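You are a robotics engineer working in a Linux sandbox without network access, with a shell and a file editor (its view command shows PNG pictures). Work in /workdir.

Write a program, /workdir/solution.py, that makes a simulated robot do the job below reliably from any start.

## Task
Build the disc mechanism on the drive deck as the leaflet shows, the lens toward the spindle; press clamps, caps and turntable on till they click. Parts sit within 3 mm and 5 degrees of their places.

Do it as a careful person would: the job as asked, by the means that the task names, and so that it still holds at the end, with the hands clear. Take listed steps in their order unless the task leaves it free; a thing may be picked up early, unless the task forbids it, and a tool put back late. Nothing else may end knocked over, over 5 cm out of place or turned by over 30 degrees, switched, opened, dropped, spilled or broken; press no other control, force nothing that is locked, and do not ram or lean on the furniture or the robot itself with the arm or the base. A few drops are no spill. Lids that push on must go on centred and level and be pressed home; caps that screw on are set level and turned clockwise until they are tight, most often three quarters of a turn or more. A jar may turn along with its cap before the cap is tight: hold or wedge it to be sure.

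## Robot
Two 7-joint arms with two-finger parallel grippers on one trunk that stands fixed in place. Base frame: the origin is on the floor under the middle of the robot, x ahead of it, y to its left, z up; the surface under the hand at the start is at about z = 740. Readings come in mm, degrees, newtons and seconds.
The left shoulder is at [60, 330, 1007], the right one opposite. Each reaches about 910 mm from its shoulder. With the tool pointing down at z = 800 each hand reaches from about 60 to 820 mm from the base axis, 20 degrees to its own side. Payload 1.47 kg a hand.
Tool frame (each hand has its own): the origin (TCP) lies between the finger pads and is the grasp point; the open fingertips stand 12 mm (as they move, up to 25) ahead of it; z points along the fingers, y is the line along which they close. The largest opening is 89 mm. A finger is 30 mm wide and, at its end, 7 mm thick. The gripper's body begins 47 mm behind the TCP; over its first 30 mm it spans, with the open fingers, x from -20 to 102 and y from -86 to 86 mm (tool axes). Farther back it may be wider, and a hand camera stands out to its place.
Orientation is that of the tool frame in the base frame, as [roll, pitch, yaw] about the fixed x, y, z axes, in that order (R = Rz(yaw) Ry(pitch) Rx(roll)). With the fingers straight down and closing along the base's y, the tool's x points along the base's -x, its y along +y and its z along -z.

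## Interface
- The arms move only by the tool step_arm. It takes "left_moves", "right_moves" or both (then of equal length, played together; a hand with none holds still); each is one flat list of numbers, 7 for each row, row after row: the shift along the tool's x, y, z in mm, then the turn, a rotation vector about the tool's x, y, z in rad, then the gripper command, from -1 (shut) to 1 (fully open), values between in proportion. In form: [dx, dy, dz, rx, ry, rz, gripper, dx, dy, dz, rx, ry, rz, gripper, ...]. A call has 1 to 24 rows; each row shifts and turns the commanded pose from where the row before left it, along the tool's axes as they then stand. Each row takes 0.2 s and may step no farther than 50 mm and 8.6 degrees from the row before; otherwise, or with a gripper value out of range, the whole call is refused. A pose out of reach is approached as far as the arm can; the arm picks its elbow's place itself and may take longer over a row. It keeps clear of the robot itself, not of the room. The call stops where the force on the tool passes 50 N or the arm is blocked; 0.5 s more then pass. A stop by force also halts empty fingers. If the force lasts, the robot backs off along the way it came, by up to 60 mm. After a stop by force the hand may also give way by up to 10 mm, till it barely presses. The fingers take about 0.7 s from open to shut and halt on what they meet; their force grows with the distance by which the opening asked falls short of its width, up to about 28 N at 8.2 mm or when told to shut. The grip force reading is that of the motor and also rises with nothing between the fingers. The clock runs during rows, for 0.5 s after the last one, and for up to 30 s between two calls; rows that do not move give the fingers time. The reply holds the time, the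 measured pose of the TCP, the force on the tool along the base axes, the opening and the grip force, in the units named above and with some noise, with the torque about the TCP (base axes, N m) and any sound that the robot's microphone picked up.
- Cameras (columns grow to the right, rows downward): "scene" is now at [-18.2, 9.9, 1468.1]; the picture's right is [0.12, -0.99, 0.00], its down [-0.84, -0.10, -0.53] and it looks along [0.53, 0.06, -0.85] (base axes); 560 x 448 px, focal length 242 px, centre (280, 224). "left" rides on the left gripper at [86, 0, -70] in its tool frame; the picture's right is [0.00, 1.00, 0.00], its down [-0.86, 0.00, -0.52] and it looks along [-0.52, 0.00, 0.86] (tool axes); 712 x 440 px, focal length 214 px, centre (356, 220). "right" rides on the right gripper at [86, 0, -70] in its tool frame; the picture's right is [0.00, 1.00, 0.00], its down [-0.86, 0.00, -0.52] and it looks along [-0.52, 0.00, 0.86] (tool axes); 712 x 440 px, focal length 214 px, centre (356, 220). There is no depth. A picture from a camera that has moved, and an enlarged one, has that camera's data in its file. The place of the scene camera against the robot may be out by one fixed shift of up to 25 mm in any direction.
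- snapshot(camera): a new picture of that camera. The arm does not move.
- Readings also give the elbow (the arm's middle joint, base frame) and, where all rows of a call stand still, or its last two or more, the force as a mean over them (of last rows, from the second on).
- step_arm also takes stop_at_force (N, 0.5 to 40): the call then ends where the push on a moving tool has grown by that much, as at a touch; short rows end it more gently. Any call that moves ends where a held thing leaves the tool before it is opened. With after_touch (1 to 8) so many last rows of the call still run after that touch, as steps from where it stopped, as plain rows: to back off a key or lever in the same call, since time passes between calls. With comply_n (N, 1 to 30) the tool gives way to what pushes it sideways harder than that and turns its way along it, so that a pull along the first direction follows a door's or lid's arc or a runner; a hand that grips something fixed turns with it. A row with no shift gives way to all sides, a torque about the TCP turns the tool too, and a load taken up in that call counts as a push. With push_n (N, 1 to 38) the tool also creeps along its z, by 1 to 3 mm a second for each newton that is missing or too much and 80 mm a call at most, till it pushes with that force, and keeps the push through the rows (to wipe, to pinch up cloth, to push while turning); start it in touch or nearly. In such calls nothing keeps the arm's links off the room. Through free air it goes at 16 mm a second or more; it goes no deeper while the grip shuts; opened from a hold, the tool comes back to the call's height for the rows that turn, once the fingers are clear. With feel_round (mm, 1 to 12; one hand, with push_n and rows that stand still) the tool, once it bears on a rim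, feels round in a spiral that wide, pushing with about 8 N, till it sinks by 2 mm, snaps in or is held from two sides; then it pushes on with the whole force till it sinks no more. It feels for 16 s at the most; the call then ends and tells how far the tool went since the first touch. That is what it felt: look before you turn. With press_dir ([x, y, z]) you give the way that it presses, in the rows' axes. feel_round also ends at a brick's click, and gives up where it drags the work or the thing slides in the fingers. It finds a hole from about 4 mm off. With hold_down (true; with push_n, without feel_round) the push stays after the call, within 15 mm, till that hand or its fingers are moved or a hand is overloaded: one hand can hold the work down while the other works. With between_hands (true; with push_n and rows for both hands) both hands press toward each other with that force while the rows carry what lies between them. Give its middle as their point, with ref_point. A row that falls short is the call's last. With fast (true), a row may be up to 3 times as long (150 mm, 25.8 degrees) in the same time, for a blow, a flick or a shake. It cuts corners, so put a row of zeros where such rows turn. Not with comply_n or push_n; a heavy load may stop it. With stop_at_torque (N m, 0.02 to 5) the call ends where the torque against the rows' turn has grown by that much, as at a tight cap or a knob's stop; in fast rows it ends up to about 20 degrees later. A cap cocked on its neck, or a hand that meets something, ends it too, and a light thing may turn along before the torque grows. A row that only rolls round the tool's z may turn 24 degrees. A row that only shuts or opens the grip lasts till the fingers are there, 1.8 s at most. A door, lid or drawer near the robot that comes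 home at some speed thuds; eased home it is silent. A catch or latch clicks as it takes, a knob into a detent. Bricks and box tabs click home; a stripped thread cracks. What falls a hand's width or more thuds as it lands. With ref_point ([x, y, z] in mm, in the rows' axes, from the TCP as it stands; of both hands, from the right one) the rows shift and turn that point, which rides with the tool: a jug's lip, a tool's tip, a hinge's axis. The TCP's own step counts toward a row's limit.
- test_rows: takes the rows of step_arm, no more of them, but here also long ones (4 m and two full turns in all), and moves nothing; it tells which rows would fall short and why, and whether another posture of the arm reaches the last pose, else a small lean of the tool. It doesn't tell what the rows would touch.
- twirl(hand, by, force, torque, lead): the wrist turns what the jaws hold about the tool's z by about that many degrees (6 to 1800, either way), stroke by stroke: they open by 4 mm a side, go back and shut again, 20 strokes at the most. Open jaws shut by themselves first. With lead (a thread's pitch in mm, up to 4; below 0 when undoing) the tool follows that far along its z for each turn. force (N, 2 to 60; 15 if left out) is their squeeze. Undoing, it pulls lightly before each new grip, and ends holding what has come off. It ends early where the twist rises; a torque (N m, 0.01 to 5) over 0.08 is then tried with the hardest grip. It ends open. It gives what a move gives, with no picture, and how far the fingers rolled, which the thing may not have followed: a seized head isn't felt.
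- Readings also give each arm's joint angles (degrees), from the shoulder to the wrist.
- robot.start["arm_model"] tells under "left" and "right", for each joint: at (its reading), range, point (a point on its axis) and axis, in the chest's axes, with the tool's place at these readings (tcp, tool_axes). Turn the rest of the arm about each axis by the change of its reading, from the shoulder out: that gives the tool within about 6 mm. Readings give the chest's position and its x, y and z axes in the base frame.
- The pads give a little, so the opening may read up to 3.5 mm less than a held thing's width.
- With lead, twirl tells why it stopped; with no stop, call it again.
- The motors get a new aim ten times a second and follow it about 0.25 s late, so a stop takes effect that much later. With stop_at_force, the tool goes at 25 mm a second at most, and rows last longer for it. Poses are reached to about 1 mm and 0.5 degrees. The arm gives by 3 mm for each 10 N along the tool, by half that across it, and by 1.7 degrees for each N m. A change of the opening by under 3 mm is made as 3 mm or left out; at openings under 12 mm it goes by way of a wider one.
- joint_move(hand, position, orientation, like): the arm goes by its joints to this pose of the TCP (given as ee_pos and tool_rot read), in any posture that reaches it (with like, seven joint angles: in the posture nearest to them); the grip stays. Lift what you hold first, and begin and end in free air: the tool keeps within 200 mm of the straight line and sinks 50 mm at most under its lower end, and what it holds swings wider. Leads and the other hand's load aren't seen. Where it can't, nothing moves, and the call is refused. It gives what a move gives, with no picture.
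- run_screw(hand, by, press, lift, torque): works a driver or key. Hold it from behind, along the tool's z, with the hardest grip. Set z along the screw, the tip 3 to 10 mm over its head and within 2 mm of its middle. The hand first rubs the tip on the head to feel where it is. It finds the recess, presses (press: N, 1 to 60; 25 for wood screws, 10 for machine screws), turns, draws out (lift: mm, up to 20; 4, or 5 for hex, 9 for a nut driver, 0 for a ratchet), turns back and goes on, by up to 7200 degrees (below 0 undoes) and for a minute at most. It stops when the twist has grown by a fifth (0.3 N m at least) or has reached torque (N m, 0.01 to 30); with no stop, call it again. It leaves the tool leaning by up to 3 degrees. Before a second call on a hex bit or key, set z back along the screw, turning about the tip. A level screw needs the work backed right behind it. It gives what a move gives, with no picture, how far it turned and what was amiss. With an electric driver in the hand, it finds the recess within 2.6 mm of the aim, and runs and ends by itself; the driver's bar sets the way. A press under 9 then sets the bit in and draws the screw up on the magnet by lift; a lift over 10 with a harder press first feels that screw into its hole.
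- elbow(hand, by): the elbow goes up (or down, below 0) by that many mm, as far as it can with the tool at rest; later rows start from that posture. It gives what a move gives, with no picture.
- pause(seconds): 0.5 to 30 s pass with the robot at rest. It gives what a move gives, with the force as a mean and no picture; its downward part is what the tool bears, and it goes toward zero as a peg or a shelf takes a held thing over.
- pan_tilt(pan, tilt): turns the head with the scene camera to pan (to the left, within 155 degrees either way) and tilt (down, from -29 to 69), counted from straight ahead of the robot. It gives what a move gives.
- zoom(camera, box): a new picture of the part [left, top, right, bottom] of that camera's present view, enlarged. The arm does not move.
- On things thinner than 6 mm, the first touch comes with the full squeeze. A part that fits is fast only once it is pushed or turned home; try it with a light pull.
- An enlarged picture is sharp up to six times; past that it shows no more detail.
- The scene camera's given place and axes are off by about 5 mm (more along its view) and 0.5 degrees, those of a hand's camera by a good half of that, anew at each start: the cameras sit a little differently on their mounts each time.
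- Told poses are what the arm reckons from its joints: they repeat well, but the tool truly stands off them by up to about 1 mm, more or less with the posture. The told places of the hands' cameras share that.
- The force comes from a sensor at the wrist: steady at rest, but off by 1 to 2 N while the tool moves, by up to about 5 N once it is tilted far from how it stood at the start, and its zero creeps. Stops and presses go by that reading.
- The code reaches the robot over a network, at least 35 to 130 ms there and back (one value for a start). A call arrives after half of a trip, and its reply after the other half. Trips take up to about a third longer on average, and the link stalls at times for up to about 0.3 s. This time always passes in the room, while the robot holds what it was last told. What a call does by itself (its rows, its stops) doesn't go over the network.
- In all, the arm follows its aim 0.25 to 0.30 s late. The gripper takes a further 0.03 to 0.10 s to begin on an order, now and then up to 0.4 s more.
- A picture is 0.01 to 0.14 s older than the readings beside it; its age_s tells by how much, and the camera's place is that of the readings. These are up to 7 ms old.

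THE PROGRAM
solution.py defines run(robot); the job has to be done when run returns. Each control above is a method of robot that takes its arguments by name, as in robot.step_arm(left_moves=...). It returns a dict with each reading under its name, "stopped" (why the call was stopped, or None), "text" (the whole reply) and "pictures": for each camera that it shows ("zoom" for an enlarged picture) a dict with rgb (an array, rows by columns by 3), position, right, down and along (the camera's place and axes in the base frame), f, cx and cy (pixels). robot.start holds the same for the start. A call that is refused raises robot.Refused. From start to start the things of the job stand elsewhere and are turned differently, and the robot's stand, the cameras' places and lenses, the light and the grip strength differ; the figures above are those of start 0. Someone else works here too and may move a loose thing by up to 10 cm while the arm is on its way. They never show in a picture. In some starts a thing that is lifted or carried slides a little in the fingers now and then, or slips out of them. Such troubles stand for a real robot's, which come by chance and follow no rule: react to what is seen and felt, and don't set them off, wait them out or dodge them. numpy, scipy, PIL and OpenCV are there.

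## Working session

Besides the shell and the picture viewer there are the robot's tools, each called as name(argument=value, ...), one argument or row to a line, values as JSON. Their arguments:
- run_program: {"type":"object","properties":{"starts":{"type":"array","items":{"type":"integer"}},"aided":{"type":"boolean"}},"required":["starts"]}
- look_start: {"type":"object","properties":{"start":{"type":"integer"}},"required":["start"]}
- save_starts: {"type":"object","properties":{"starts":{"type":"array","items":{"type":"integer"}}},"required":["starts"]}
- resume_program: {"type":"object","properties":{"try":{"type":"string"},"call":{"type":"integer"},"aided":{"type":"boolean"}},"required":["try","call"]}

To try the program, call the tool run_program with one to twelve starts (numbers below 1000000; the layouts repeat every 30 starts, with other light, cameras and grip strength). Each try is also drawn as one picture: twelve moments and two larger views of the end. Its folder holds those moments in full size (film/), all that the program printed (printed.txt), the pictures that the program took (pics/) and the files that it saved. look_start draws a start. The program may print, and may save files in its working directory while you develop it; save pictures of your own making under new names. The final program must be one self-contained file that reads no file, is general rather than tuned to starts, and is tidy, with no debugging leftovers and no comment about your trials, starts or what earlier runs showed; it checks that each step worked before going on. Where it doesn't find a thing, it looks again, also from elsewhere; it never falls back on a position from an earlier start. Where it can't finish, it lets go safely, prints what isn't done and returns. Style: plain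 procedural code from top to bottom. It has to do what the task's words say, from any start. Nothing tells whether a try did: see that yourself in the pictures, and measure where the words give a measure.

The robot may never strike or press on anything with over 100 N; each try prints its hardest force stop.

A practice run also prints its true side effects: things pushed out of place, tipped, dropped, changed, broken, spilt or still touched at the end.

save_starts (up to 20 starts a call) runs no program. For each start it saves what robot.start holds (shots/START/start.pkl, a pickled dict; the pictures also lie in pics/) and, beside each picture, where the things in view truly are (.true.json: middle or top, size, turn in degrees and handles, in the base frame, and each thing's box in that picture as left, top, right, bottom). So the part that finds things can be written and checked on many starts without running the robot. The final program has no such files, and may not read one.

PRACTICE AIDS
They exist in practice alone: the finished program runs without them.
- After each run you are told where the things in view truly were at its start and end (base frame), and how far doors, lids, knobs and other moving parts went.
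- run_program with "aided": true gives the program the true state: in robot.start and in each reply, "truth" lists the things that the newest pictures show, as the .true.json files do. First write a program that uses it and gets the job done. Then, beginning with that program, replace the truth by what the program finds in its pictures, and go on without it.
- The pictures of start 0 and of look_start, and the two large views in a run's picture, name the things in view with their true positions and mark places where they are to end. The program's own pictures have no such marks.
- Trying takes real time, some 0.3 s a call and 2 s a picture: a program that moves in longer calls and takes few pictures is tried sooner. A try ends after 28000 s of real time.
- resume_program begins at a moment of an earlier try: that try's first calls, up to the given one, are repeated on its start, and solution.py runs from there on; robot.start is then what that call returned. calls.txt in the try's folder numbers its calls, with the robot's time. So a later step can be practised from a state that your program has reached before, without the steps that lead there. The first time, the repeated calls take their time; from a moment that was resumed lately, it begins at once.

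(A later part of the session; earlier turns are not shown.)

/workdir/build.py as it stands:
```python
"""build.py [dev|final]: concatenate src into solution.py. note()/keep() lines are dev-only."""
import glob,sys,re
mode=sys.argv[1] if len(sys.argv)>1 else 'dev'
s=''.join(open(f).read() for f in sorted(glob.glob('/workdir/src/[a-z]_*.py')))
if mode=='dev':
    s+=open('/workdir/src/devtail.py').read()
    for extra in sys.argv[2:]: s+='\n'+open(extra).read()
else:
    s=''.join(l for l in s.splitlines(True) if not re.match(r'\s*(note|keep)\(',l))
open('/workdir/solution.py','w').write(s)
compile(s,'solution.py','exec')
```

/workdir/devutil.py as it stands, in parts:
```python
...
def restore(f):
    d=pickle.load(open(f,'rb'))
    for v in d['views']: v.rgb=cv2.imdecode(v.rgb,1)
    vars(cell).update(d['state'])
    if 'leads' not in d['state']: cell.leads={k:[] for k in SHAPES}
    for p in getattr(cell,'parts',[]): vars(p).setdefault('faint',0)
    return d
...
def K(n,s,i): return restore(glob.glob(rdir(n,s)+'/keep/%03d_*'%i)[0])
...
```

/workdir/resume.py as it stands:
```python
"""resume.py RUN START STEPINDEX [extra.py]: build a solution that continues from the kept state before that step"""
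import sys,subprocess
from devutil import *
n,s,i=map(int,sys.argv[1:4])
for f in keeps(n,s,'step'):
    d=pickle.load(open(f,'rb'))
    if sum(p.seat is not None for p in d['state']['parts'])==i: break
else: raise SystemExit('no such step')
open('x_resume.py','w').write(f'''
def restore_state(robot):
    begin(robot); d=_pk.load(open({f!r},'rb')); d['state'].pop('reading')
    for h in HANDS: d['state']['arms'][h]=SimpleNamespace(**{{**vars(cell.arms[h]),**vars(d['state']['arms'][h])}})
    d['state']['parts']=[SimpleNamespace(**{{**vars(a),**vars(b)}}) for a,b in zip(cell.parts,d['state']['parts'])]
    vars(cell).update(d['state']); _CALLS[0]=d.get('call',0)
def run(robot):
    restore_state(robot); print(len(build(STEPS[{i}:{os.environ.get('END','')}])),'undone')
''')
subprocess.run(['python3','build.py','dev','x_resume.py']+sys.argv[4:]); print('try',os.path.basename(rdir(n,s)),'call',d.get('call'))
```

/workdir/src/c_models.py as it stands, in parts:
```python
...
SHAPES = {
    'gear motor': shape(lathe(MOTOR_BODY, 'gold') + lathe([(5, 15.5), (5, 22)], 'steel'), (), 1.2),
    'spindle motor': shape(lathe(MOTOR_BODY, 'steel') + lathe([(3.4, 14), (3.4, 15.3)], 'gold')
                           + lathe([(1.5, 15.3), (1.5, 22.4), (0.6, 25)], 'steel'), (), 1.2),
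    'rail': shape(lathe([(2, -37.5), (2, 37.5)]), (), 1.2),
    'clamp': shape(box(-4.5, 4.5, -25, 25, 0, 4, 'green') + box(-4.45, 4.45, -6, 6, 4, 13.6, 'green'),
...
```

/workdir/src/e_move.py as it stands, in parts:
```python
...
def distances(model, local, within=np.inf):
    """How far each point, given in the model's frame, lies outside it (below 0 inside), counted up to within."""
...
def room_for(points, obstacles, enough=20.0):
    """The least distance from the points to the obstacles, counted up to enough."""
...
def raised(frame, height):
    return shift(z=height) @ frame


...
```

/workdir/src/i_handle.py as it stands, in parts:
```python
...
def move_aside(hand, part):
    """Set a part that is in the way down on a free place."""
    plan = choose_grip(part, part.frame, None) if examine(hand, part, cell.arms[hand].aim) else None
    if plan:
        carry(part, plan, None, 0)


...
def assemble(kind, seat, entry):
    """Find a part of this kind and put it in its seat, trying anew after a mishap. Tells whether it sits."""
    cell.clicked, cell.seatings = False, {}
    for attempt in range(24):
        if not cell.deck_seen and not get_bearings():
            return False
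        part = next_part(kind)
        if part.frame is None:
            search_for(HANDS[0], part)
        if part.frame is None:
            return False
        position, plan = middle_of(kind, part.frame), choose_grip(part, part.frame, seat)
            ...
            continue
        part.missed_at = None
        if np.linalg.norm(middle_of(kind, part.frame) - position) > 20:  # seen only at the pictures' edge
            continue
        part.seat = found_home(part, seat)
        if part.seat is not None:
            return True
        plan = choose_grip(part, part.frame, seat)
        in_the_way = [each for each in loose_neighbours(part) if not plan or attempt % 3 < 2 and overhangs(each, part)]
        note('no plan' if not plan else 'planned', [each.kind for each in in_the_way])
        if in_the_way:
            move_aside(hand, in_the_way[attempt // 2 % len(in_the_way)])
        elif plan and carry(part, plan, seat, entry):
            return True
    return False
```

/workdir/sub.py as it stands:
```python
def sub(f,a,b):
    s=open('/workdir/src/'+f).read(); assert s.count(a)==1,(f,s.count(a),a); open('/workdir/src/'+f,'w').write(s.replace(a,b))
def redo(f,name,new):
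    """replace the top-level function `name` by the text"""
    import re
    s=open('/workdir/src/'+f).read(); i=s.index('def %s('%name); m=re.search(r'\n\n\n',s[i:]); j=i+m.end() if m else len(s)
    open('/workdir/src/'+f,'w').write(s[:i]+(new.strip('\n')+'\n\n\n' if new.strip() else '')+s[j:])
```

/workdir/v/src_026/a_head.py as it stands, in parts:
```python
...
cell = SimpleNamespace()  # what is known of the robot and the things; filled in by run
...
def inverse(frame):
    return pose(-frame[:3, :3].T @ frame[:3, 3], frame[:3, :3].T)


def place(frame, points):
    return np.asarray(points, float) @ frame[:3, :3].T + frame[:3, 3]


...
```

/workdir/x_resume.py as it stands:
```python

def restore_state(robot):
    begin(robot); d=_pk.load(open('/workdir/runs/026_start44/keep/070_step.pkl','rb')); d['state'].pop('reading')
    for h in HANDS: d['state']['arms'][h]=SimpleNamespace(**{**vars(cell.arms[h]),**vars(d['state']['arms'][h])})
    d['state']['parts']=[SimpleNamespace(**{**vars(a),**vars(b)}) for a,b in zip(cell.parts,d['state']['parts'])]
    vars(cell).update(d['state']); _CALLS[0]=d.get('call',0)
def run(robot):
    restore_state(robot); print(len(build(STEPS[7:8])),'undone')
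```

```bash
cd /workdir && export OMP_NUM_THREADS=1 OPENBLAS_NUM_THREADS=1 && grep -v "candidate\|pressing\|last look\|deck\|planned" runs/028_start44/log.txt | sed 's/pose//g; s/\([0-9]\{3\}\)\.[0-9]*/\1/g' | cut -c1-130 | head -50; cat > /tmp/e6.py <<'EOF'
import sys; sys.path.insert(0,'/workdir')
from sub import *
redo('i_handle.py','room_from','')
redo('i_handle.py','loose_neighbours','''
def loose_neighbours(part):
    """The loose parts close to this one, the nearest first."""
    def apart(neighbour):
        return room_for(place(part.frame, SHAPES[part.kind].points), [(SHAPES[neighbour.kind], neighbour.frame)], 60)

    loose = [each for each in cell.parts if each is not part and each.seat is None and each.frame is not None]
    return sorted((each for each in loose if apart(each) < 45), key=apart)
''')
redo('i_handle.py','overhangs','''
def overhangs(neighbour, part):
    """Whether lifting the part would tip the neighbour over."""
    lifts = [inverse(neighbour.frame) @ raised(part.frame, height) for height in range(24)]
    apart = np.array([distances(SHAPES[neighbour.kind], place(lift, SHAPES[part.kind].points)) for lift in lifts])
    return ((apart[0] > 0) & (apart.min(0) < -1.2)).any()
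''')
EOF
python3 /tmp/e6.py; cat > t28.py <<'EOF'
from devutil import *
d=K(27,44,7)
p=[p for p in cell.parts if p.kind=='rail' and p.seat is None][0]
print([(e.kind,overhangs(e,p)) for e in loose_neighbours(p)])
for r in sorted(glob.glob('runs/02[0456]_*')):
    restore(sorted(glob.glob(r+'/keep/*_step.pkl'))[0])
    o=[(p.kind,e.kind) for p in cell.parts if p.frame is not None for e in loose_neighbours(p) if overhangs(e,p)]
    if o: print(r,o)
EOF
python3 t28.py
```

```text
343/c508/k2 examine pickup 3.49 0.23 0.92 ([524 -392 766] z[-0.02 0.09 -1.00] h-80.8) [1.44 -0.22 -1.20 | 1.07 0.54 -0.76] 0
346/c508/k2 examine pickup 6.88 0.45 0.91 ([528 -391 766] z[-0.01 -0.10 -0.99] h104) [0.32 0.06 0.35 | -1.89 1.11 0.06] 1200
354/c514/k3 examine pickup 5.47 0.44 0.81 ([528 -391 766] z[0.04 -0.07 -1.00] h104) [-0.22 -0.22 -0.67 | 0.06 -1.47 4.39] 0
354/c514/k3 plan right 35.75 40 False ([530 -390 778] z[-0.47 -0.19 -0.86] h11.8)
364/c524/k4 down [-0.41 0.35 -0.22 | -0.08 -0.03 -0.08] [-0.30 -0.30 1.30]
372/c526/k4 gripped 28.00 28.30 [-0.50 -0.10 0.10] [-0.31 -0.15 -0.02 | -0.08 -0.03 -0.08]
375/c527/k4 set down ([528 -362 776] z[0.87 -0.00 -0.50] h-0.0) [-7.70 43.25 0.00 152 -6.90 -75.92 -2.20]
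376/c529/k4   !refused joint_move it found no way there; nothing moved
388/c533/k4   !call 533 step_arm stopped in row 6 (right hand): touch 
388/c533/k4 touch [-0.25 -0.34 1.43 | -0.05 0.00 -0.19] [-1.00 0.30 1.70]
399/c544/k5 examine pickup 5.31 0.53 0.81 ([540 -363 774] z[1.00 -0.00 0.01] h89.9) [0.60 -0.34 0.69 | -0.18 -0.33 -0.08] 0
400/c544/k5 plan right 17.66 40 False ([565 -363 785] z[-0.50 -0.00 -0.87] h-0.2)
408/c554/k6 down [-0.14 -0.75 0.05 | -0.09 -0.20 0.13] [-0.70 0.10 1.00]
413/c556/k6 gripped 28.00 25.70 [-0.70 -0.30 -0.30] [-0.14 -0.75 -0.05 | -0.09 -0.20 0.13]
414/c557/k6 set down ([528 -362 772] z[0.87 -0.00 -0.50] h-0.0) [-7.77 44.15 0.00 152 -6.95 -76.37 -2.27]
421/c560/k6   !call 560 step_arm stopped in row 1 (right hand): the held thing left the tool heard: thud
446/c574/k7 examine pickup 7.41 0.61 0.97 ([537 -362 748] z[-0.01 0.00 1.00] h75.6) [0.67 0.08 0.51 | -0.09 -0.49 -4.44] 0
446/c574/k7 plan right 4.97 42 True ([537 -362 785] z[0.00 -0.00 -1.00] h-104)
454/c583/k8 down [-0.04 0.12 0.22 | -0.19 0.05 -0.19] [-0.40 0.20 0.70]
459/c585/k8 gripped 30.00 25.00 [-0.50 0.40 0.10] [-0.14 0.12 0.12 | -0.19 0.05 -0.19]
464/c588/k8   !call 588 joint_move stopped (right hand): the held thing left the tool heard: thud
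464/c588/k8 no way to the seat
464/c588/k8 LOST ([491 1.70 863] z[-0.01 0.01 -1.00] h-33.2)
481/c597/k9 examine pickup 1.30 0.23 0.54 ([503 0.27 801] z[-0.21 -0.98 0.02] h133) [0.51 -0.01 0.65 | -1.75 -1.73 -1.88] 1200
505/c602/k10 searched pickup ([518 -47.51 748] z[0.00 0.00 1.00] h144)
519/c608/k11 examine pickup 8.49 0.55 0.91 ([517 -46.48 747] z[0.05 -0.03 1.00] h143) [-1.06 0.20 -0.07 | 1.71 2.71 -0.54] 0
519/c608/k11 plan left 4.05 42 True ([518 -46.98 785] z[0.00 0.00 -1.00] h-36.6)
525/c614/k12 down [0.10 -0.22 -0.56 | -0.08 0.06 0.11] [-0.50 0.90 -0.70]
531/c616/k12 gripped 30.00 25.60 [-0.60 0.70 0.00] [0.10 -0.22 -0.46 | -0.02 0.14 0.11]
540/c622/k12 in hand [0.76 0.76] [0.47 0.32 0.12 | -0.00 0.78 0.01]
548/c629/k14 lowered [0.06 0.07 0.11 | -0.26 -0.10 -0.03] [-1.60 1.60 3.50]
554/c634/k15 sits [0.81 0.81 0.46] [-0.16 0.18 0.47 | 0.42 0.66 -0.10]
554/c634/k16 STEP pickup True
[('pickup', np.True_)]
```

```bash
cd /workdir && END=5 python3 resume.py 26 44 4
```

```text
try 026_start44 call 231
```

resume_program(
  try="026_start44",
  call=231,
)

```text
start 44: the program ran to its end; ended at 419 s after 57 calls; force stops 0; side effects: none; picture: runs/029_start44/film.png
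truly, at the start (base frame, mm): drive deck middle [493.0, 68.0, 777.0], turned 168.0 degrees; silver spindle motor middle [543.0, -211.0, 760.0], turned -131.0 degrees; gold gear motor middle [609.0, -441.0, 755.0], turned 160.0 degrees; gold gear motor middle [442.0, -215.0, 759.0], turned -163.0 degrees; large cream gear middle [538.0, 350.0, 752.0], turned 42.0 degrees; white gear middle [391.0, 301.0, 755.0], turned -113.0 degrees; orange gear middle [648.0, 249.0, 755.0], turned 139.0 degrees; small blue gear middle [373.0, 205.0, 753.0], turned -155.0 degrees; steel guide rail middle [581.0, -328.0, 750.0], turned 100.0 degrees; steel guide rail middle [636.0, -235.0, 750.0], turned -115.0 degrees; laser pickup middle [507.0, -401.0, 757.0], turned 112.0 degrees; red gear cap middle [415.0, 251.0, 754.0], turned 89.0 degrees; red gear cap middle [605.0, 216.0, 754.0], turned 180.0 degrees; green rail clamp middle [546.0, -267.0, 752.0], turned 19.0 degrees; green rail clamp middle [419.0, -336.0, 752.0], turned 139.0 degrees; black turntable middle [429.0, 198.0, 755.0], turned 24.0 degrees
truly, at the end (base frame, mm): drive deck middle [493.0, 68.0, 777.0], turned 168.0 degrees; silver spindle motor middle [494.0, 78.0, 780.0], turned -159.0 degrees; gold gear motor middle [400.0, 50.0, 779.0], turned -32.0 degrees; large cream gear middle [538.0, 350.0, 752.0], turned 42.0 degrees; white gear middle [391.0, 301.0, 755.0], turned -113.0 degrees; orange gear middle [648.0, 249.0, 755.0], turned 139.0 degrees; small blue gear middle [373.0, 205.0, 753.0], turned -155.0 degrees; steel guide rail middle [437.0, 111.0, 780.0], turned 167.0 degrees; steel guide rail middle [429.0, 72.0, 780.0], turned -13.0 degrees; laser pickup middle [481.0, -406.0, 757.0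], turned 102.0 degrees; red gear cap middle [415.0, 251.0, 754.0], turned 89.0 degrees; green rail clamp middle [546.0, -267.0, 752.0], turned 19.0 degrees; green rail clamp middle [419.0, -336.0, 752.0], turned 139.0 degrees; black turntable middle [429.0, 198.0, 755.0], turned 24.0 degrees; pale grey work mat middle [548.0, -51.0, 750.0], turned -88.0 degrees; mechanism leaflet middle [848.0, -64.0, 873.0], turned -90.0 degrees
0 undone
```

```bash
cd /workdir && cat > brief.sh <<'EOF'
#!/bin/bash
grep -v "candidate\|pressing\|last look\| deck " $1/log.txt | sed 's/pose//g; s/\([0-9]\{3\}\)\.[0-9]*/\1/g; s/ | [^]]*\]/]/g' | cut -c1-130
EOF
chmod +x brief.sh; ./brief.sh runs/029_start44 | sed -n 7,30p; python3 build.py dev; cp -r src v/src_030
```

```text
82/c260/k6 examine rail 4.24 0.45 1.00 ([514 -362 749] z[-0.27 0.96 -0.06] h-74.6) [-0.12 0.95 -0.21] 0
82/c260/k6 planned []
82/c260/k6 plan right 13.68 12.50 True ([514 -363 772] z[0.00 -0.00 -1.00] h-73.7)
89/c267/k7 down [-0.21 -0.04 0.58] [-0.70 0.60 3.00]
98/c270/k7 bearing 7.10 [0.11 0.54 -3.25]
119/c271/k7 gripped 4.10 13.50 [-2.00 0.70 6.60] [0.29 0.06 0.18]
142/c283/k8 lowered [0.43 -0.07 -0.61] [1.00 -0.30 4.00]
147/c288/k9 rail 0.59 [0.25 0.00] 0.32 0.15
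147/c288/k9 STEP rail True
```

```bash
cd /workdir && cat > /tmp/e7.py <<'EOF'
import sys; sys.path.insert(0,'/workdir')
from sub import *
sub('i_handle.py',"if not plan or attempt % 3 < 2 and overhangs(each, part)]","if not plan or clearings < 3 and overhangs(each, part)]")
sub('i_handle.py',"""            move_aside(hand, in_the_way[attempt // 2 % len(in_the_way)])
""","""            move_aside(hand, in_the_way[clearings // 2 % len(in_the_way)])
            clearings += 1
""")
sub('i_handle.py',"    cell.clicked, cell.seatings = False, {}\n    for attempt","    cell.clicked, cell.seatings, clearings = False, {}, 0\n    for attempt")
EOF
python3 /tmp/e7.py; END=5 python3 resume.py 26 44 4
```

```text
try 026_start44 call 231
```

resume_program(
  try="026_start44",
  call=231,
)

```text
start 44: the program ran to its end; ended at 426 s after 79 calls; force stops 0; side effects: none; picture: runs/030_start44/film.png
truly, at the start (base frame, mm): drive deck middle [493.0, 68.0, 777.0], turned 168.0 degrees; silver spindle motor middle [543.0, -211.0, 760.0], turned -131.0 degrees; gold gear motor middle [609.0, -441.0, 755.0], turned 160.0 degrees; gold gear motor middle [442.0, -215.0, 759.0], turned -163.0 degrees; large cream gear middle [538.0, 350.0, 752.0], turned 42.0 degrees; white gear middle [391.0, 301.0, 755.0], turned -113.0 degrees; orange gear middle [648.0, 249.0, 755.0], turned 139.0 degrees; small blue gear middle [373.0, 205.0, 753.0], turned -155.0 degrees; steel guide rail middle [581.0, -328.0, 750.0], turned 100.0 degrees; steel guide rail middle [636.0, -235.0, 750.0], turned -115.0 degrees; laser pickup middle [507.0, -401.0, 757.0], turned 112.0 degrees; red gear cap middle [415.0, 251.0, 754.0], turned 89.0 degrees; red gear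 cap middle [605.0, 216.0, 754.0], turned 180.0 degrees; green rail clamp middle [546.0, -267.0, 752.0], turned 19.0 degrees; green rail clamp middle [419.0, -336.0, 752.0], turned 139.0 degrees; black turntable middle [429.0, 198.0, 755.0], turned 24.0 degrees
truly, at the end (base frame, mm): drive deck middle [493.0, 68.0, 777.0], turned 168.0 degrees; silver spindle motor middle [494.0, 78.0, 780.0], turned -159.0 degrees; gold gear motor middle [400.0, 50.0, 779.0], turned -32.0 degrees; gold gear motor middle [589.0, 92.0, 779.0], turned -114.0 degrees; large cream gear middle [538.0, 350.0, 752.0], turned 42.0 degrees; white gear middle [391.0, 301.0, 755.0], turned -113.0 degrees; orange gear middle [648.0, 249.0, 755.0], turned 139.0 degrees; small blue gear middle [373.0, 205.0, 753.0], turned -155.0 degrees; steel guide rail middle [438.0, 111.0, 780.0], turned 168.0 degrees; steel guide rail middle [429.0, 72.0, 780.0], turned -13.0 degrees; laser pickup middle [580.0, -361.0, 757.0], turned 180.0 degrees; red gear cap middle [415.0, 251.0, 754.0], turned 89.0 degrees; green rail clamp middle [546.0, -267.0, 752.0], turned 19.0 degrees; green rail clamp middle [419.0, -336.0, 752.0], turned 138.0 degrees; black turntable middle [429.0, 198.0, 755.0], turned 24.0 degrees; pale grey work mat middle [548.0, -51.0, 750.0], turned -88.0 degrees
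0 undone
```

```bash
cd /workdir && ./brief.sh runs/030_start44 | sed -n 7,30p; python3 build.py dev; rm -rf v/src_030; cp -r src v/src_031
```

```text
55/c256/k5 plan right 16.06 42 False ([507 -401 785] z[0.00 -0.00 -1.00] h-67.8)
64/c265/k6 down [0.26 0.33 0.72] [-0.50 0.40 0.60]
69/c267/k6 gripped 30.00 26.20 [-0.50 0.80 0.20] [0.46 0.23 0.62]
71/c268/k6 set down ([579 -361 785] z[-0.00 0.00 -1.00] h-0.0) [-3.41 24.71 -0.00 116 -0.00 38.64 -3.44]
78/c272/k6   !call 272 step_arm stopped in row 6 (right hand): touch 
78/c272/k6 touch [0.46 0.16 0.75] [-0.80 0.50 1.20]
87/c281/k7 examine rail 5.78 0.45 1.00 ([514 -363 749] z[-0.31 0.95 -0.02] h-72.1) [0.38 -0.48 -0.35] 0
87/c281/k7 planned []
87/c281/k7 plan right 10.03 87 True ([514 -363 764] z[0.00 -0.00 -1.00] h17.7)
93/c290/k8 down [0.00 -0.39 0.65] [-0.30 0.50 0.50]
97/c292/k8 bearing 2.50 [-0.27 0.37 -0.39]
106/c294/k8 gripped 75.20 27.10 [-1.20 -0.30 6.90] [1.20 0.11 0.65]
123/c305/k9 lowered [-0.03 0.10 -1.04] [-0.70 0.20 2.90]
128/c310/k10 rail 0.95 [0.00 0.00] -0.23 0.10
128/c310/k10 STEP rail True
```

run_program(
  starts=[47,66,67,68,69,70,71,72,73,74,75,76],
)

```text
start 47: the program ran to its end; ended at 1751 s after 1210 calls; force stops 0; side effects: none; picture: runs/031_start47/film.png
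truly, at the start (base frame, mm): drive deck middle [584.0, -41.0, 777.0], turned -168.0 degrees; silver spindle motor middle [489.0, -228.0, 760.0], turned 34.0 degrees; gold gear motor middle [463.0, -324.0, 759.0], turned 61.0 degrees; gold gear motor middle [584.0, -291.0, 759.0], turned -164.0 degrees; large cream gear middle [578.0, 160.0, 755.0], turned -171.0 degrees; white gear middle [436.0, 312.0, 755.0], turned -115.0 degrees; orange gear middle [433.0, 238.0, 755.0], turned 61.0 degrees; small blue gear middle [587.0, 395.0, 747.0], turned -3.0 degrees; steel guide rail middle [638.0, -210.0, 756.0], turned -72.0 degrees; steel guide rail middle [696.0, -307.0, 750.0], turned -153.0 degrees; laser pickup middle [558.0, -216.0, 757.0], turned -172.0 degrees; red gear cap middle [588.0, 259.0, 754.0], turned 107.0 degrees; red gear cap middle [552.0, 266.0, 754.0], turned -158.0 degrees; green rail clamp middle [466.0, -420.0, 752.0], turned 138.0 degrees; green rail clamp middle [436.0, -171.0, 752.0], turned 170.0 degrees; black turntable middle [657.0, 286.0, 755.0], turned -45.0 degrees
truly, at the end (base frame, mm): drive deck middle [585.0, -42.0, 777.0], turned -168.0 degrees; silver spindle motor middle [580.0, -32.0, 780.0], turned 29.0 degrees; gold gear motor middle [661.0, 21.0, 779.0], turned 86.0 degrees; gold gear motor middle [507.0, -97.0, 779.0], turned -165.0 degrees; large cream gear middle [657.0, -33.0, 791.0], turned 141.0 degrees; white gear middle [532.0, -92.0, 791.0], turned -118.0 degrees; orange gear middle [644.0, 9.0, 791.0], turned 102.0 degrees; small blue gear middle [628.0, -64.0, 791.0], turned 40.0 degrees; steel guide rail middle [516.0, -25.0, 780.0], turned 12.0 degrees; steel guide rail middle [524.0, -65.0, 780.0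], turned 12.0 degrees; laser pickup middle [520.0, -45.0, 783.0], turned -168.0 degrees; red gear cap middle [656.0, -33.0, 805.0], turned 89.0 degrees; red gear cap middle [532.0, -92.0, 805.0], turned 154.0 degrees; green rail clamp middle [487.0, -52.0, 789.0], turned 12.0 degrees; green rail clamp middle [553.0, -38.0, 789.0], turned 12.0 degrees; black turntable middle [580.0, -32.0, 791.0], turned -50.0 degrees
The mechanism is built.

start 66: the program ran to its end; ended at 867 s after 707 calls; force stops 0; side effects: none; picture: runs/031_start66/film.png
truly, at the start (base frame, mm): drive deck middle [476.0, 24.0, 777.0], turned -3.0 degrees; silver spindle motor middle [340.0, -153.0, 760.0], turned 37.0 degrees; gold gear motor middle [291.0, -262.0, 759.0], turned 48.0 degrees; gold gear motor middle [320.0, -12.0, 759.0], turned 79.0 degrees; large cream gear middle [465.0, 426.0, 755.0], turned 179.0 degrees; white gear middle [300.0, 359.0, 755.0], turned -36.0 degrees; orange gear middle [493.0, 245.0, 755.0], turned -138.0 degrees; small blue gear middle [315.0, 434.0, 755.0], turned -134.0 degrees; steel guide rail middle [473.0, -194.0, 750.0], turned 92.0 degrees; steel guide rail middle [535.0, -280.0, 750.0], turned 34.0 degrees; laser pickup middle [421.0, -301.0, 757.0], turned 173.0 degrees; red gear cap middle [338.0, 478.0, 746.0], turned 84.0 degrees; red gear cap middle [333.0, 247.0, 754.0], turned 12.0 degrees; green rail clamp middle [271.0, -133.0, 752.0], turned -175.0 degrees; green rail clamp middle [407.0, -233.0, 752.0], turned -174.0 degrees; black turntable middle [274.0, -30.0, 755.0], turned 72.0 degrees
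truly, at the end (base frame, mm): drive deck middle [477.0, 24.0, 777.0], turned -3.0 degrees; silver spindle motor middle [478.0, 13.0, 780.0], turned 100.0 degrees; gold gear motor middle [387.0, -16.0, 779.0], turned 120.0 degrees; gold gear motor middle [566.0, 57.0, 779.0], turned 106.0 degrees; large cream gear middle [405.0, 35.0, 791.0], turned 115.0 degrees; white gear middle [541.0, 58.0, 791.0], turned -69.0 degrees; orange gear middle [406.0, -10.0, 791.0], turned -110.0 degrees; small blue gear middle [441.0, 57.0, 791.0], turned -122.0 degrees; steel guide rail middle [539.0, -10.0, 780.0], turned 177.0 degrees; steel guide rail middle [541.0, 30.0, 780.0], turned 177.0 degrees; laser pickup middle [540.0, 10.0, 783.0], turned -3.0 degrees; red gear cap middle [541.0, 58.0, 805.0], turned 23.0 degrees; red gear cap middle [405.0, 35.0, 805.0], turned -7.0 degrees; green rail clamp middle [506.0, 12.0, 789.0], turned 178.0 degrees; green rail clamp middle [574.0, 8.0, 789.0], turned 177.0 degrees; black turntable middle [478.0, 13.0, 791.0], turned 111.0 degrees
The mechanism is built.

start 67: the program ran to its end; ended at 887 s after 718 calls; force stops 0; side effects: none; picture: runs/031_start67/film.png
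truly, at the start (base frame, mm): drive deck middle [526.0, 37.0, 777.0], turned 96.0 degrees; silver spindle motor middle [390.0, -243.0, 760.0], turned 45.0 degrees; gold gear motor middle [508.0, -320.0, 759.0], turned -170.0 degrees; gold gear motor middle [471.0, -169.0, 759.0], turned -163.0 degrees; large cream gear middle [392.0, 436.0, 753.0], turned -31.0 degrees; white gear middle [503.0, 268.0, 755.0], turned 90.0 degrees; orange gear middle [396.0, 300.0, 755.0], turned -51.0 degrees; small blue gear middle [321.0, 110.0, 752.0], turned -21.0 degrees; steel guide rail middle [381.0, -81.0, 750.0], turned 121.0 degrees; steel guide rail middle [644.0, -285.0, 750.0], turned 96.0 degrees; laser pickup middle [422.0, -340.0, 756.0], turned -71.0 degrees; red gear cap middle [560.0, 368.0, 754.0], turned -123.0 degrees; red gear cap middle [447.0, 273.0, 754.0], turned -180.0 degrees; green rail clamp middle [561.0, -242.0, 752.0], turned -39.0 degrees; green rail clamp middle [364.0, -137.0, 752.0], turned -28.0 degrees; black turntable middle [322.0, 351.0, 755.0], turned 167.0 degrees
truly, at the end (base frame, mm): drive deck middle [526.0, 37.0, 777.0], turned 96.0 degrees; silver spindle motor middle [536.0, 39.0, 780.0], turned 125.0 degrees; gold gear motor middle [480.0, 119.0, 779.0], turned -105.0 degrees; gold gear motor middle [580.0, -46.0, 779.0], turned -172.0 degrees; large cream gear middle [527.0, -35.0, 791.0], turned -115.0 degrees; white gear middle [482.0, 95.0, 791.0], turned 39.0 degrees; orange gear middle [571.0, -28.0, 791.0], turned -121.0 degrees; small blue gear middle [499.0, -4.0, 791.0], turned 63.0 degrees; steel guide rail middle [510.0, 100.0, 780.0], turned 96.0 degrees; steel guide rail middle [550.0, 104.0, 780.0],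 turned 96.0 degrees; laser pickup middle [530.0, 101.0, 783.0], turned 96.0 degrees; red gear cap middle [482.0, 94.0, 805.0], turned -146.0 degrees; red gear cap middle [527.0, -36.0, 805.0], turned 156.0 degrees; green rail clamp middle [526.0, 135.0, 789.0], turned -84.0 degrees; green rail clamp middle [533.0, 68.0, 789.0], turned 96.0 degrees; black turntable middle [536.0, 39.0, 791.0], turned 98.0 degrees
The mechanism is built.

start 68: the program ran to its end; ended at 1255 s after 856 calls; force stops 0; side effects: dd keeper1 on the floor; picture: runs/031_start68/film.png
truly, at the start (base frame, mm): drive deck middle [436.0, 138.0, 777.0], turned 85.0 degrees; silver spindle motor middle [289.0, -298.0, 760.0], turned 7.0 degrees; gold gear motor middle [256.0, 59.0, 755.0], turned 48.0 degrees; gold gear motor middle [264.0, -253.0, 759.0], turned 164.0 degrees; large cream gear middle [365.0, 392.0, 755.0], turned 83.0 degrees; white gear middle [466.0, 410.0, 755.0], turned 59.0 degrees; orange gear middle [337.0, 336.0, 755.0], turned 84.0 degrees; small blue gear middle [504.0, 333.0, 755.0], turned 69.0 degrees; steel guide rail middle [330.0, -150.0, 750.0], turned 9.0 degrees; steel guide rail middle [520.0, -312.0, 750.0], turned -68.0 degrees; laser pickup middle [422.0, -286.0, 757.0], turned -38.0 degrees; red gear cap middle [247.0, 235.0, 746.0], turned -52.0 degrees; red gear cap middle [539.0, 413.0, 754.0], turned -142.0 degrees; green rail clamp middle [265.0, -104.0, 752.0], turned -5.0 degrees; green rail clamp middle [332.0, -18.0, 752.0], turned 95.0 degrees; black turntable middle [295.0, 444.0, 755.0], turned -55.0 degrees
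truly, at the end (base frame, mm): drive deck middle [436.0, 138.0, 777.0], turned 85.0 degrees; silver spindle motor middle [446.0, 139.0, 780.0], turned -13.0 degrees; gold gear motor middle [406.0, 227.0, 779.0], turned -125.0 degrees; gold gear motor middle [474.0, 46.0, 779.0], turned 173.0 degrees; large cream gear middle [424.0, 66.0, 791.0], turned 33.0 degrees; white gear middle [403.0, 202.0, 791.0], turned 39.0 degrees; orange gear middle [468.0, 66.0, 791.0], turned 5.0 degrees; small blue gear middle [403.0, 103.0, 791.0], turned 19.0 degrees; steel guide rail middle [472.0, 199.0, 780.0], turned -95.0 degrees; laser pickup middle [452.0, 200.0, 783.0], turned 85.0 degrees; red gear cap middle [68.0, 289.0, 6.0], turned -12.0 degrees; red gear cap middle [424.0, 67.0, 805.0], turned 167.0 degrees; green rail clamp middle [449.0, 167.0, 789.0], turned 85.0 degrees; green rail clamp middle [454.0, 235.0, 789.0], turned -95.0 degrees; black turntable middle [295.0, 444.0, 755.0], turned -55.0 degrees
Not fitted: cap, turntable

start 69: the program ran to its end; ended at 974 s after 736 calls; force stops 0; side effects: none; picture: runs/031_start69/film.png
truly, at the start (base frame, mm): drive deck middle [512.0, 1.0, 777.0], turned 1.0 degrees; silver spindle motor middle [430.0, -283.0, 760.0], turned 28.0 degrees; gold gear motor middle [408.0, -372.0, 759.0], turned 81.0 degrees; gold gear motor middle [287.0, -333.0, 759.0], turned -18.0 degrees; large cream gear middle [552.0, 149.0, 755.0], turned -99.0 degrees; white gear middle [399.0, 278.0, 755.0], turned -93.0 degrees; orange gear middle [553.0, 371.0, 747.0], turned 95.0 degrees; small blue gear middle [464.0, 192.0, 755.0], turned 77.0 degrees; steel guide rail middle [312.0, -112.0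, 750.0], turned -35.0 degrees; steel guide rail middle [533.0, -287.0, 750.0], turned -96.0 degrees; laser pickup middle [471.0, -407.0, 757.0], turned -59.0 degrees; red gear cap middle [599.0, 306.0, 754.0], turned -114.0 degrees; red gear cap middle [434.0, 331.0, 754.0], turned 74.0 degrees; green rail clamp middle [472.0, -248.0, 752.0], turned 67.0 degrees; green rail clamp middle [336.0, -187.0, 752.0], turned 107.0 degrees; black turntable middle [598.0, 258.0, 755.0], turned -15.0 degrees
truly, at the end (base frame, mm): drive deck middle [512.0, 1.0, 777.0], turned 1.0 degrees; silver spindle motor middle [515.0, -9.0, 780.0], turned 31.0 degrees; gold gear motor middle [599.0, 40.0, 779.0], turned 51.0 degrees; gold gear motor middle [425.0, -47.0, 779.0], turned 88.0 degrees; large cream gear middle [440.0, 6.0, 791.0], turned -98.0 degrees; white gear middle [573.0, 40.0, 791.0], turned -91.0 degrees; orange gear middle [444.0, -39.0, 791.0], turned 112.0 degrees; small blue gear middle [474.0, 30.0, 791.0], turned 122.0 degrees; steel guide rail middle [576.0, 12.0, 780.0], turned 1.0 degrees; steel guide rail middle [577.0, -28.0, 780.0], turned 1.0 degrees; laser pickup middle [577.0, -9.0, 783.0], turned 1.0 degrees; red gear cap middle [573.0, 40.0, 805.0], turned -143.0 degrees; red gear cap middle [440.0, 6.0, 805.0], turned 29.0 degrees; green rail clamp middle [610.0, -8.0, 789.0], turned 1.0 degrees; green rail clamp middle [542.0, -9.0, 789.0], turned 1.0 degrees; black turntable middle [515.0, -9.0, 791.0], turned -14.0 degrees
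The mechanism is built.

start 70: the program ran to its end; ended at 1079 s after 803 calls; force stops 0; side effects: none; picture: runs/031_start70/film.png
truly, at the start (base frame, mm): drive deck middle [466.0, -49.0, 777.0], turned 49.0 degrees; silver spindle motor middle [419.0, -273.0, 760.0], turned 73.0 degrees; gold gear motor middle [370.0, -267.0, 759.0], turned 116.0 degrees; gold gear motor middle [335.0, -339.0, 759.0], turned 156.0 degrees; large cream gear middle [506.0, 267.0, 755.0], turned 156.0 degrees; white gear middle [562.0, 387.0, 747.0], turned 108.0 degrees; orange gear middle [562.0, 188.0, 755.0], turned -128.0 degrees; small blue gear middle [397.0, 315.0, 755.0], turned -175.0 degrees; steel guide rail middle [344.0, -391.0, 750.0], turned 13.0 degrees; steel guide rail middle [653.0, -34.0, 742.0], turned -96.0 degrees; laser pickup middle [468.0, -373.0, 757.0], turned -39.0 degrees; red gear cap middle [617.0, 282.0, 754.0], turned -145.0 degrees; red gear cap middle [511.0, 372.0, 746.0], turned 178.0 degrees; green rail clamp middle [285.0, -232.0, 744.0], turned -11.0 degrees; green rail clamp middle [310.0, -78.0, 751.0], turned 173.0 degrees; black turntable middle [392.0, 245.0, 755.0], turned 64.0 degrees
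truly, at the end (base frame, mm): drive deck middle [466.0, -49.0, 777.0], turned 49.0 degrees; silver spindle motor middle [475.0, -54.0, 780.0], turned 104.0 degrees; gold gear motor middle [443.0, -145.0, 779.0], turned 75.0 degrees; gold gear motor middle [493.0, 41.0, 779.0], turned 174.0 degrees; large cream gear middle [414.0, -99.0, 791.0], turned 117.0 degrees; white gear middle [477.0, 23.0, 791.0], turned 70.0 degrees; orange gear middle [450.0, -126.0, 791.0], turned 122.0 degrees; small blue gear middle [418.0, -58.0, 791.0], turned 103.0 degrees; steel guide rail middle [530.0, -20.0, 780.0], turned 49.0 degrees; steel guide rail middle [500.0, 6.0, 780.0], turned 49.0 degrees; laser pickup middle [515.0, -7.0, 783.0], turned 50.0 degrees; red gear cap middle [414.0, -99.0, 805.0], turned 159.0 degrees; red gear cap middle [478.0, 23.0, 805.0], turned 137.0 degrees; green rail clamp middle [537.0, 19.0, 789.0], turned -131.0 degrees; green rail clamp middle [493.0, -33.0, 789.0], turned 50.0 degrees; black turntable middle [475.0, -54.0, 791.0], turned -36.0 degrees
The mechanism is built.

start 71: the program ran to its end; ended at 967 s after 748 calls; force stops 0; side effects: none; picture: runs/031_start71/film.png
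truly, at the start (base frame, mm): drive deck middle [623.0, -13.0, 777.0], turned -26.0 degrees; silver spindle motor middle [589.0, -278.0, 760.0], turned -51.0 degrees; gold gear motor middle [465.0, -164.0, 759.0], turned -121.0 degrees; gold gear motor middle [446.0, -422.0, 759.0], turned 36.0 degrees; large cream gear middle [488.0, 333.0, 752.0], turned 175.0 degrees; white gear middle [675.0, 279.0, 755.0], turned 73.0 degrees; orange gear middle [500.0, 206.0, 755.0], turned -48.0 degrees; small blue gear middle [543.0, 276.0, 755.0], turned 135.0 degrees; steel guide rail middle [494.0, -183.0, 750.0], turned 88.0 degrees; steel guide rail middle [665.0, -331.0, 750.0], turned -123.0 degrees; laser pickup middle [445.0, -292.0, 757.0], turned -141.0 degrees; red gear cap middle [598.0, 228.0, 754.0], turned -78.0 degrees; red gear cap middle [588.0, 377.0, 746.0], turned -42.0 degrees; green rail clamp middle [636.0, -169.0, 752.0], turned -162.0 degrees; green rail clamp middle [576.0, -417.0, 752.0], turned -73.0 degrees; black turntable middle [442.0, 205.0, 752.0], turned 36.0 degrees
truly, at the end (base frame, mm): drive deck middle [624.0, -13.0, 777.0], turned -26.0 degrees; silver spindle motor middle [621.0, -23.0, 780.0], turned -139.0 degrees; gold gear motor middle [525.0, -16.0, 779.0], turned -117.0 degrees; gold gear motor middle [719.0, -17.0, 779.0], turned 40.0 degrees; large cream gear middle [562.0, 24.0, 791.0], turned 135.0 degrees; white gear middle [696.0, -6.0, 791.0], turned 47.0 degrees; orange gear middle [546.0, -18.0, 791.0], turned -43.0 degrees; small blue gear middle [603.0, 31.0, 791.0], turned 139.0 degrees; steel guide rail middle [669.0, -68.0, 780.0], turned 154.0 degrees; steel guide rail middle [686.0, -32.0, 780.0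], turned -25.0 degrees; laser pickup middle [677.0, -49.0, 783.0], turned -26.0 degrees; red gear cap middle [562.0, 24.0, 805.0], turned -89.0 degrees; red gear cap middle [696.0, -6.0, 805.0], turned -67.0 degrees; green rail clamp middle [647.0, -35.0, 789.0], turned 155.0 degrees; green rail clamp middle [708.0, -65.0, 789.0], turned 154.0 degrees; black turntable middle [621.0, -23.0, 791.0], turned -66.0 degrees
The mechanism is built.

start 72: the program ran to its end; ended at 988 s after 776 calls; force stops 0; side effects: none; picture: runs/031_start72/film.png
truly, at the start (base frame, mm): drive deck middle [403.0, 24.0, 777.0], turned 108.0 degrees; silver spindle motor middle [512.0, -331.0, 760.0], turned -152.0 degrees; gold gear motor middle [354.0, -272.0, 759.0], turned 139.0 degrees; gold gear motor middle [356.0, -200.0, 759.0], turned 95.0 degrees; large cream gear middle [403.0, 232.0, 755.0], turned -130.0 degrees; white gear middle [493.0, 333.0, 755.0], turned -155.0 degrees; orange gear middle [257.0, 312.0, 755.0], turned 154.0 degrees; small blue gear middle [345.0, 395.0, 755.0], turned 154.0 degrees; steel guide rail middle [427.0, -256.0, 750.0], turned 158.0 degrees; steel guide rail middle [559.0, -192.0, 757.0], turned -168.0 degrees; laser pickup middle [452.0, -316.0, 757.0], turned 17.0 degrees; red gear cap middle [265.0, 221.0, 754.0], turned -166.0 degrees; red gear cap middle [397.0, 458.0, 746.0], turned -77.0 degrees; green rail clamp middle [306.0, -191.0, 752.0], turned -157.0 degrees; green rail clamp middle [326.0, -333.0, 752.0], turned 52.0 degrees; black turntable middle [364.0, 340.0, 755.0], turned -117.0 degrees
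truly, at the end (base frame, mm): drive deck middle [403.0, 24.0, 777.0], turned 108.0 degrees; silver spindle motor middle [413.0, 29.0, 780.0], turned -28.0 degrees; gold gear motor middle [340.0, 95.0, 779.0], turned 97.0 degrees; gold gear motor middle [474.0, -45.0, 779.0], turned 114.0 degrees; large cream gear middle [420.0, -46.0, 791.0], turned -156.0 degrees; white gear middle [348.0, 72.0, 791.0], turned 148.0 degrees; orange gear middle [461.0, -29.0, 791.0], turned -97.0 degrees; small blue gear middle [386.0, -21.0, 791.0], turned 99.0 degrees; steel guide rail middle [374.0, 82.0, 780.0], turned 108.0 degrees; steel guide rail middle [412.0, 95.0, 780.0], turned -72.0 degrees; laser pickup middle [393.0, 88.0, 783.0], turned 108.0 degrees; red gear cap middle [420.0, -46.0, 805.0], turned 151.0 degrees; red gear cap middle [348.0, 71.0, 805.0], turned -134.0 degrees; green rail clamp middle [403.0, 56.0, 789.0], turned -71.0 degrees; green rail clamp middle [382.0, 121.0, 789.0], turned -71.0 degrees; black turntable middle [413.0, 29.0, 791.0], turned -172.0 degrees
The mechanism is built.

start 73: the program ran to its end; ended at 1242 s after 924 calls; force stops 0; side effects: none; picture: runs/031_start73/film.png
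truly, at the start (base frame, mm): drive deck middle [545.0, -86.0, 777.0], turned 157.0 degrees; silver spindle motor middle [420.0, -282.0, 760.0], turned 169.0 degrees; gold gear motor middle [450.0, -337.0, 759.0], turned -50.0 degrees; gold gear motor middle [427.0, -237.0, 759.0], turned 103.0 degrees; large cream gear middle [596.0, 42.0, 755.0], turned 142.0 degrees; white gear middle [599.0, 179.0, 755.0], turned 69.0 degrees; orange gear middle [392.0, 192.0, 752.0], turned -163.0 degrees; small blue gear middle [477.0, 272.0, 755.0], turned -164.0 degrees; steel guide rail middle [357.0, -471.0, 750.0], turned 119.0 degrees; steel guide rail middle [547.0, -356.0, 750.0], turned 105.0 degrees; laser pickup middle [366.0, -211.0, 757.0], turned -126.0 degrees; red gear cap middle [447.0, 337.0, 746.0], turned 48.0 degrees; red gear cap middle [554.0, 132.0, 754.0], turned -112.0 degrees; green rail clamp middle [262.0, -404.0, 752.0], turned 136.0 degrees; green rail clamp middle [303.0, -157.0, 749.0], turned 165.0 degrees; black turntable middle [674.0, 167.0, 755.0], turned 125.0 degrees
truly, at the end (base frame, mm): drive deck middle [546.0, -87.0, 777.0], turned 157.0 degrees; silver spindle motor middle [547.0, -77.0, 780.0], turned -154.0 degrees; gold gear motor middle [451.0, -88.0, 779.0], turned 25.0 degrees; gold gear motor middle [644.0, -80.0, 779.0], turned 112.0 degrees; large cream gear middle [609.0, -122.0, 791.0], turned 131.0 degrees; white gear middle [473.0, -97.0, 791.0], turned 45.0 degrees; orange gear middle [623.0, -79.0, 791.0], turned 113.0 degrees; small blue gear middle [568.0, -130.0, 791.0], turned -142.0 degrees; steel guide rail middle [483.0, -71.0, 780.0], turned 157.0 degrees; steel guide rail middle [499.0, -34.0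, 780.0], turned 157.0 degrees; laser pickup middle [491.0, -52.0, 783.0], turned 157.0 degrees; red gear cap middle [474.0, -97.0, 805.0], turned -5.0 degrees; red gear cap middle [609.0, -122.0, 805.0], turned -135.0 degrees; green rail clamp middle [522.0, -66.0, 789.0], turned -23.0 degrees; green rail clamp middle [459.0, -39.0, 789.0], turned 157.0 degrees; black turntable middle [547.0, -77.0, 791.0], turned 103.0 degrees
The gear motor slipped out of the fingers; looking for it.
The gear motor slipped out of the fingers; looking for it.
The pickup slipped out of the fingers; looking for it.
The mechanism is built.

start 74: the program ran to its end; ended at 1000 s after 769 calls; force stops 0; side effects: none; picture: runs/031_start74/film.png
truly, at the start (base frame, mm): drive deck middle [493.0, 68.0, 777.0], turned 168.0 degrees; silver spindle motor middle [543.0, -211.0, 760.0], turned -131.0 degrees; gold gear motor middle [609.0, -441.0, 755.0], turned 160.0 degrees; gold gear motor middle [442.0, -215.0, 759.0], turned -163.0 degrees; large cream gear middle [538.0, 350.0, 752.0], turned 42.0 degrees; white gear middle [391.0, 301.0, 755.0], turned -113.0 degrees; orange gear middle [648.0, 249.0, 755.0], turned 139.0 degrees; small blue gear middle [373.0, 205.0, 753.0], turned -155.0 degrees; steel guide rail middle [581.0, -328.0, 750.0], turned 100.0 degrees; steel guide rail middle [636.0, -235.0, 750.0], turned -115.0 degrees; laser pickup middle [507.0, -401.0, 757.0], turned 112.0 degrees; red gear cap middle [415.0, 251.0, 754.0], turned 89.0 degrees; red gear cap middle [605.0, 216.0, 754.0], turned 180.0 degrees; green rail clamp middle [546.0, -267.0, 752.0], turned 19.0 degrees; green rail clamp middle [419.0, -336.0, 752.0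], turned 139.0 degrees; black turntable middle [429.0, 198.0, 755.0], turned 24.0 degrees
truly, at the end (base frame, mm): drive deck middle [494.0, 68.0, 777.0], turned 168.0 degrees; silver spindle motor middle [494.0, 78.0, 780.0], turned 156.0 degrees; gold gear motor middle [401.0, 50.0, 779.0], turned -34.0 degrees; gold gear motor middle [590.0, 93.0, 779.0], turned -114.0 degrees; large cream gear middle [563.0, 46.0, 791.0], turned 0.0 degrees; white gear middle [425.0, 44.0, 791.0], turned -140.0 degrees; orange gear middle [569.0, 90.0, 791.0], turned 157.0 degrees; small blue gear middle [524.0, 29.0, 791.0], turned 130.0 degrees; steel guide rail middle [438.0, 111.0, 780.0], turned 168.0 degrees; steel guide rail middle [429.0, 72.0, 780.0], turned -12.0 degrees; laser pickup middle [434.0, 92.0, 783.0], turned 168.0 degrees; red gear cap middle [563.0, 46.0, 805.0], turned 62.0 degrees; red gear cap middle [425.0, 44.0, 805.0], turned 153.0 degrees; green rail clamp middle [400.0, 99.0, 789.0], turned -12.0 degrees; green rail clamp middle [467.0, 84.0, 789.0], turned 168.0 degrees; black turntable middle [494.0, 78.0, 791.0], turned 9.0 degrees
The pickup slipped out of the fingers; looking for it.
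The mechanism is built.

start 75: the program ran to its end; ended at 964 s after 746 calls; force stops 0; side effects: none; picture: runs/031_start75/film.png
truly, at the start (base frame, mm): drive deck middle [583.0, -28.0, 777.0], turned 16.0 degrees; silver spindle motor middle [316.0, 68.0, 756.0], turned -1.0 degrees; gold gear motor middle [627.0, -347.0, 755.0], turned 14.0 degrees; gold gear motor middle [564.0, -243.0, 759.0], turned 47.0 degrees; large cream gear middle [418.0, -87.0, 755.0], turned 63.0 degrees; white gear middle [292.0, 299.0, 755.0], turned 14.0 degrees; orange gear middle [384.0, 441.0, 747.0], turned -82.0 degrees; small blue gear middle [496.0, 231.0, 755.0], turned 5.0 degrees; steel guide rail middle [620.0, -178.0, 750.0], turned 165.0 degrees; steel guide rail middle [722.0, -245.0, 750.0], turned -104.0 degrees; laser pickup middle [636.0, -279.0, 757.0], turned -168.0 degrees; red gear cap middle [471.0, 351.0, 754.0], turned -170.0 degrees; red gear cap middle [490.0, 400.0, 754.0], turned -63.0 degrees; green rail clamp middle [490.0, -220.0, 752.0], turned 69.0 degrees; green rail clamp middle [431.0, -266.0, 752.0], turned -108.0 degrees; black turntable middle [316.0, 184.0, 755.0], turned -160.0 degrees
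truly, at the end (base frame, mm): drive deck middle [583.0, -28.0, 777.0], turned 16.0 degrees; silver spindle motor middle [587.0, -37.0, 780.0], turned 121.0 degrees; gold gear motor middle [657.0, 32.0, 779.0], turned -91.0 degrees; gold gear motor middle [510.0, -95.0, 779.0], turned 99.0 degrees; large cream gear middle [512.0, -41.0, 791.0], turned 64.0 degrees; white gear middle [632.0, 26.0, 791.0], turned -34.0 degrees; orange gear middle [527.0, -83.0, 791.0], turned -66.0 degrees; small blue gear middle [538.0, -8.0, 791.0], turned 6.0 degrees; steel guide rail middle [642.0, 0.0, 780.0], turned -164.0 degrees; steel guide rail middle [652.0, -39.0, 780.0], turned 16.0 degrees; laser pickup middle [647.0, -19.0, 783.0], turned 16.0 degrees; red gear cap middle [512.0, -41.0, 805.0], turned 148.0 degrees; red gear cap middle [632.0, 26.0, 805.0], turned -106.0 degrees; green rail clamp middle [680.0, -11.0, 789.0], turned 16.0 degrees; green rail clamp middle [615.0, -29.0, 789.0], turned 16.0 degrees; black turntable middle [587.0, -37.0, 791.0], turned -129.0 degrees
The mechanism is built.

start 76: the program ran to its end; ended at 967 s after 789 calls; force stops 0; side effects: none; picture: runs/031_start76/film.png
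truly, at the start (base frame, mm): drive deck middle [424.0, -32.0, 777.0], turned -156.0 degrees; silver spindle motor middle [379.0, -399.0, 760.0], turned -57.0 degrees; gold gear motor middle [426.0, -263.0, 759.0], turned -178.0 degrees; gold gear motor middle [515.0, -257.0, 759.0], turned 102.0 degrees; large cream gear middle [528.0, 255.0, 755.0], turned -153.0 degrees; white gear middle [284.0, 261.0, 755.0], turned -4.0 degrees; orange gear middle [419.0, 395.0, 747.0], turned -19.0 degrees; small blue gear middle [343.0, 346.0, 747.0], turned 24.0 degrees; steel guide rail middle [535.0, -450.0, 742.0], turned -134.0 degrees; steel guide rail middle [660.0, -256.0, 750.0], turned 124.0 degrees; laser pickup middle [594.0, -361.0, 757.0], turned 85.0 degrees; red gear cap middle [342.0, 114.0, 754.0], turned 112.0 degrees; red gear cap middle [338.0, 301.0, 754.0], turned 178.0 degrees; green rail clamp middle [554.0, -151.0, 752.0], turned -79.0 degrees; green rail clamp middle [441.0, -422.0, 752.0], turned 83.0 degrees; black turntable middle [424.0, 144.0, 755.0], turned 162.0 degrees
truly, at the end (base frame, mm): drive deck middle [424.0, -32.0, 777.0], turned -155.0 degrees; silver spindle motor middle [418.0, -24.0, 780.0], turned -17.0 degrees; gold gear motor middle [485.0, 46.0, 779.0], turned -94.0 degrees; gold gear motor middle [361.0, -103.0, 779.0], turned 80.0 degrees; large cream gear middle [492.0, -7.0, 791.0], turned -173.0 degrees; white gear middle [383.0, -92.0, 791.0], turned -39.0 degrees; orange gear middle [470.0, 31.0, 791.0], turned 6.0 degrees; small blue gear middle [471.0, -44.0, 791.0], turned -86.0 degrees; steel guide rail middle [353.0, -31.0, 780.0], turned 25.0 degrees; steel guide rail middle [370.0, -67.0, 780.0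], turned 25.0 degrees; laser pickup middle [362.0, -49.0, 783.0], turned -155.0 degrees; red gear cap middle [383.0, -92.0, 805.0], turned 107.0 degrees; red gear cap middle [492.0, -8.0, 805.0], turned 142.0 degrees; green rail clamp middle [331.0, -63.0, 789.0], turned -156.0 degrees; green rail clamp middle [392.0, -35.0, 789.0], turned 25.0 degrees; black turntable middle [418.0, -24.0, 791.0], turned -158.0 degrees
The mechanism is built.
```

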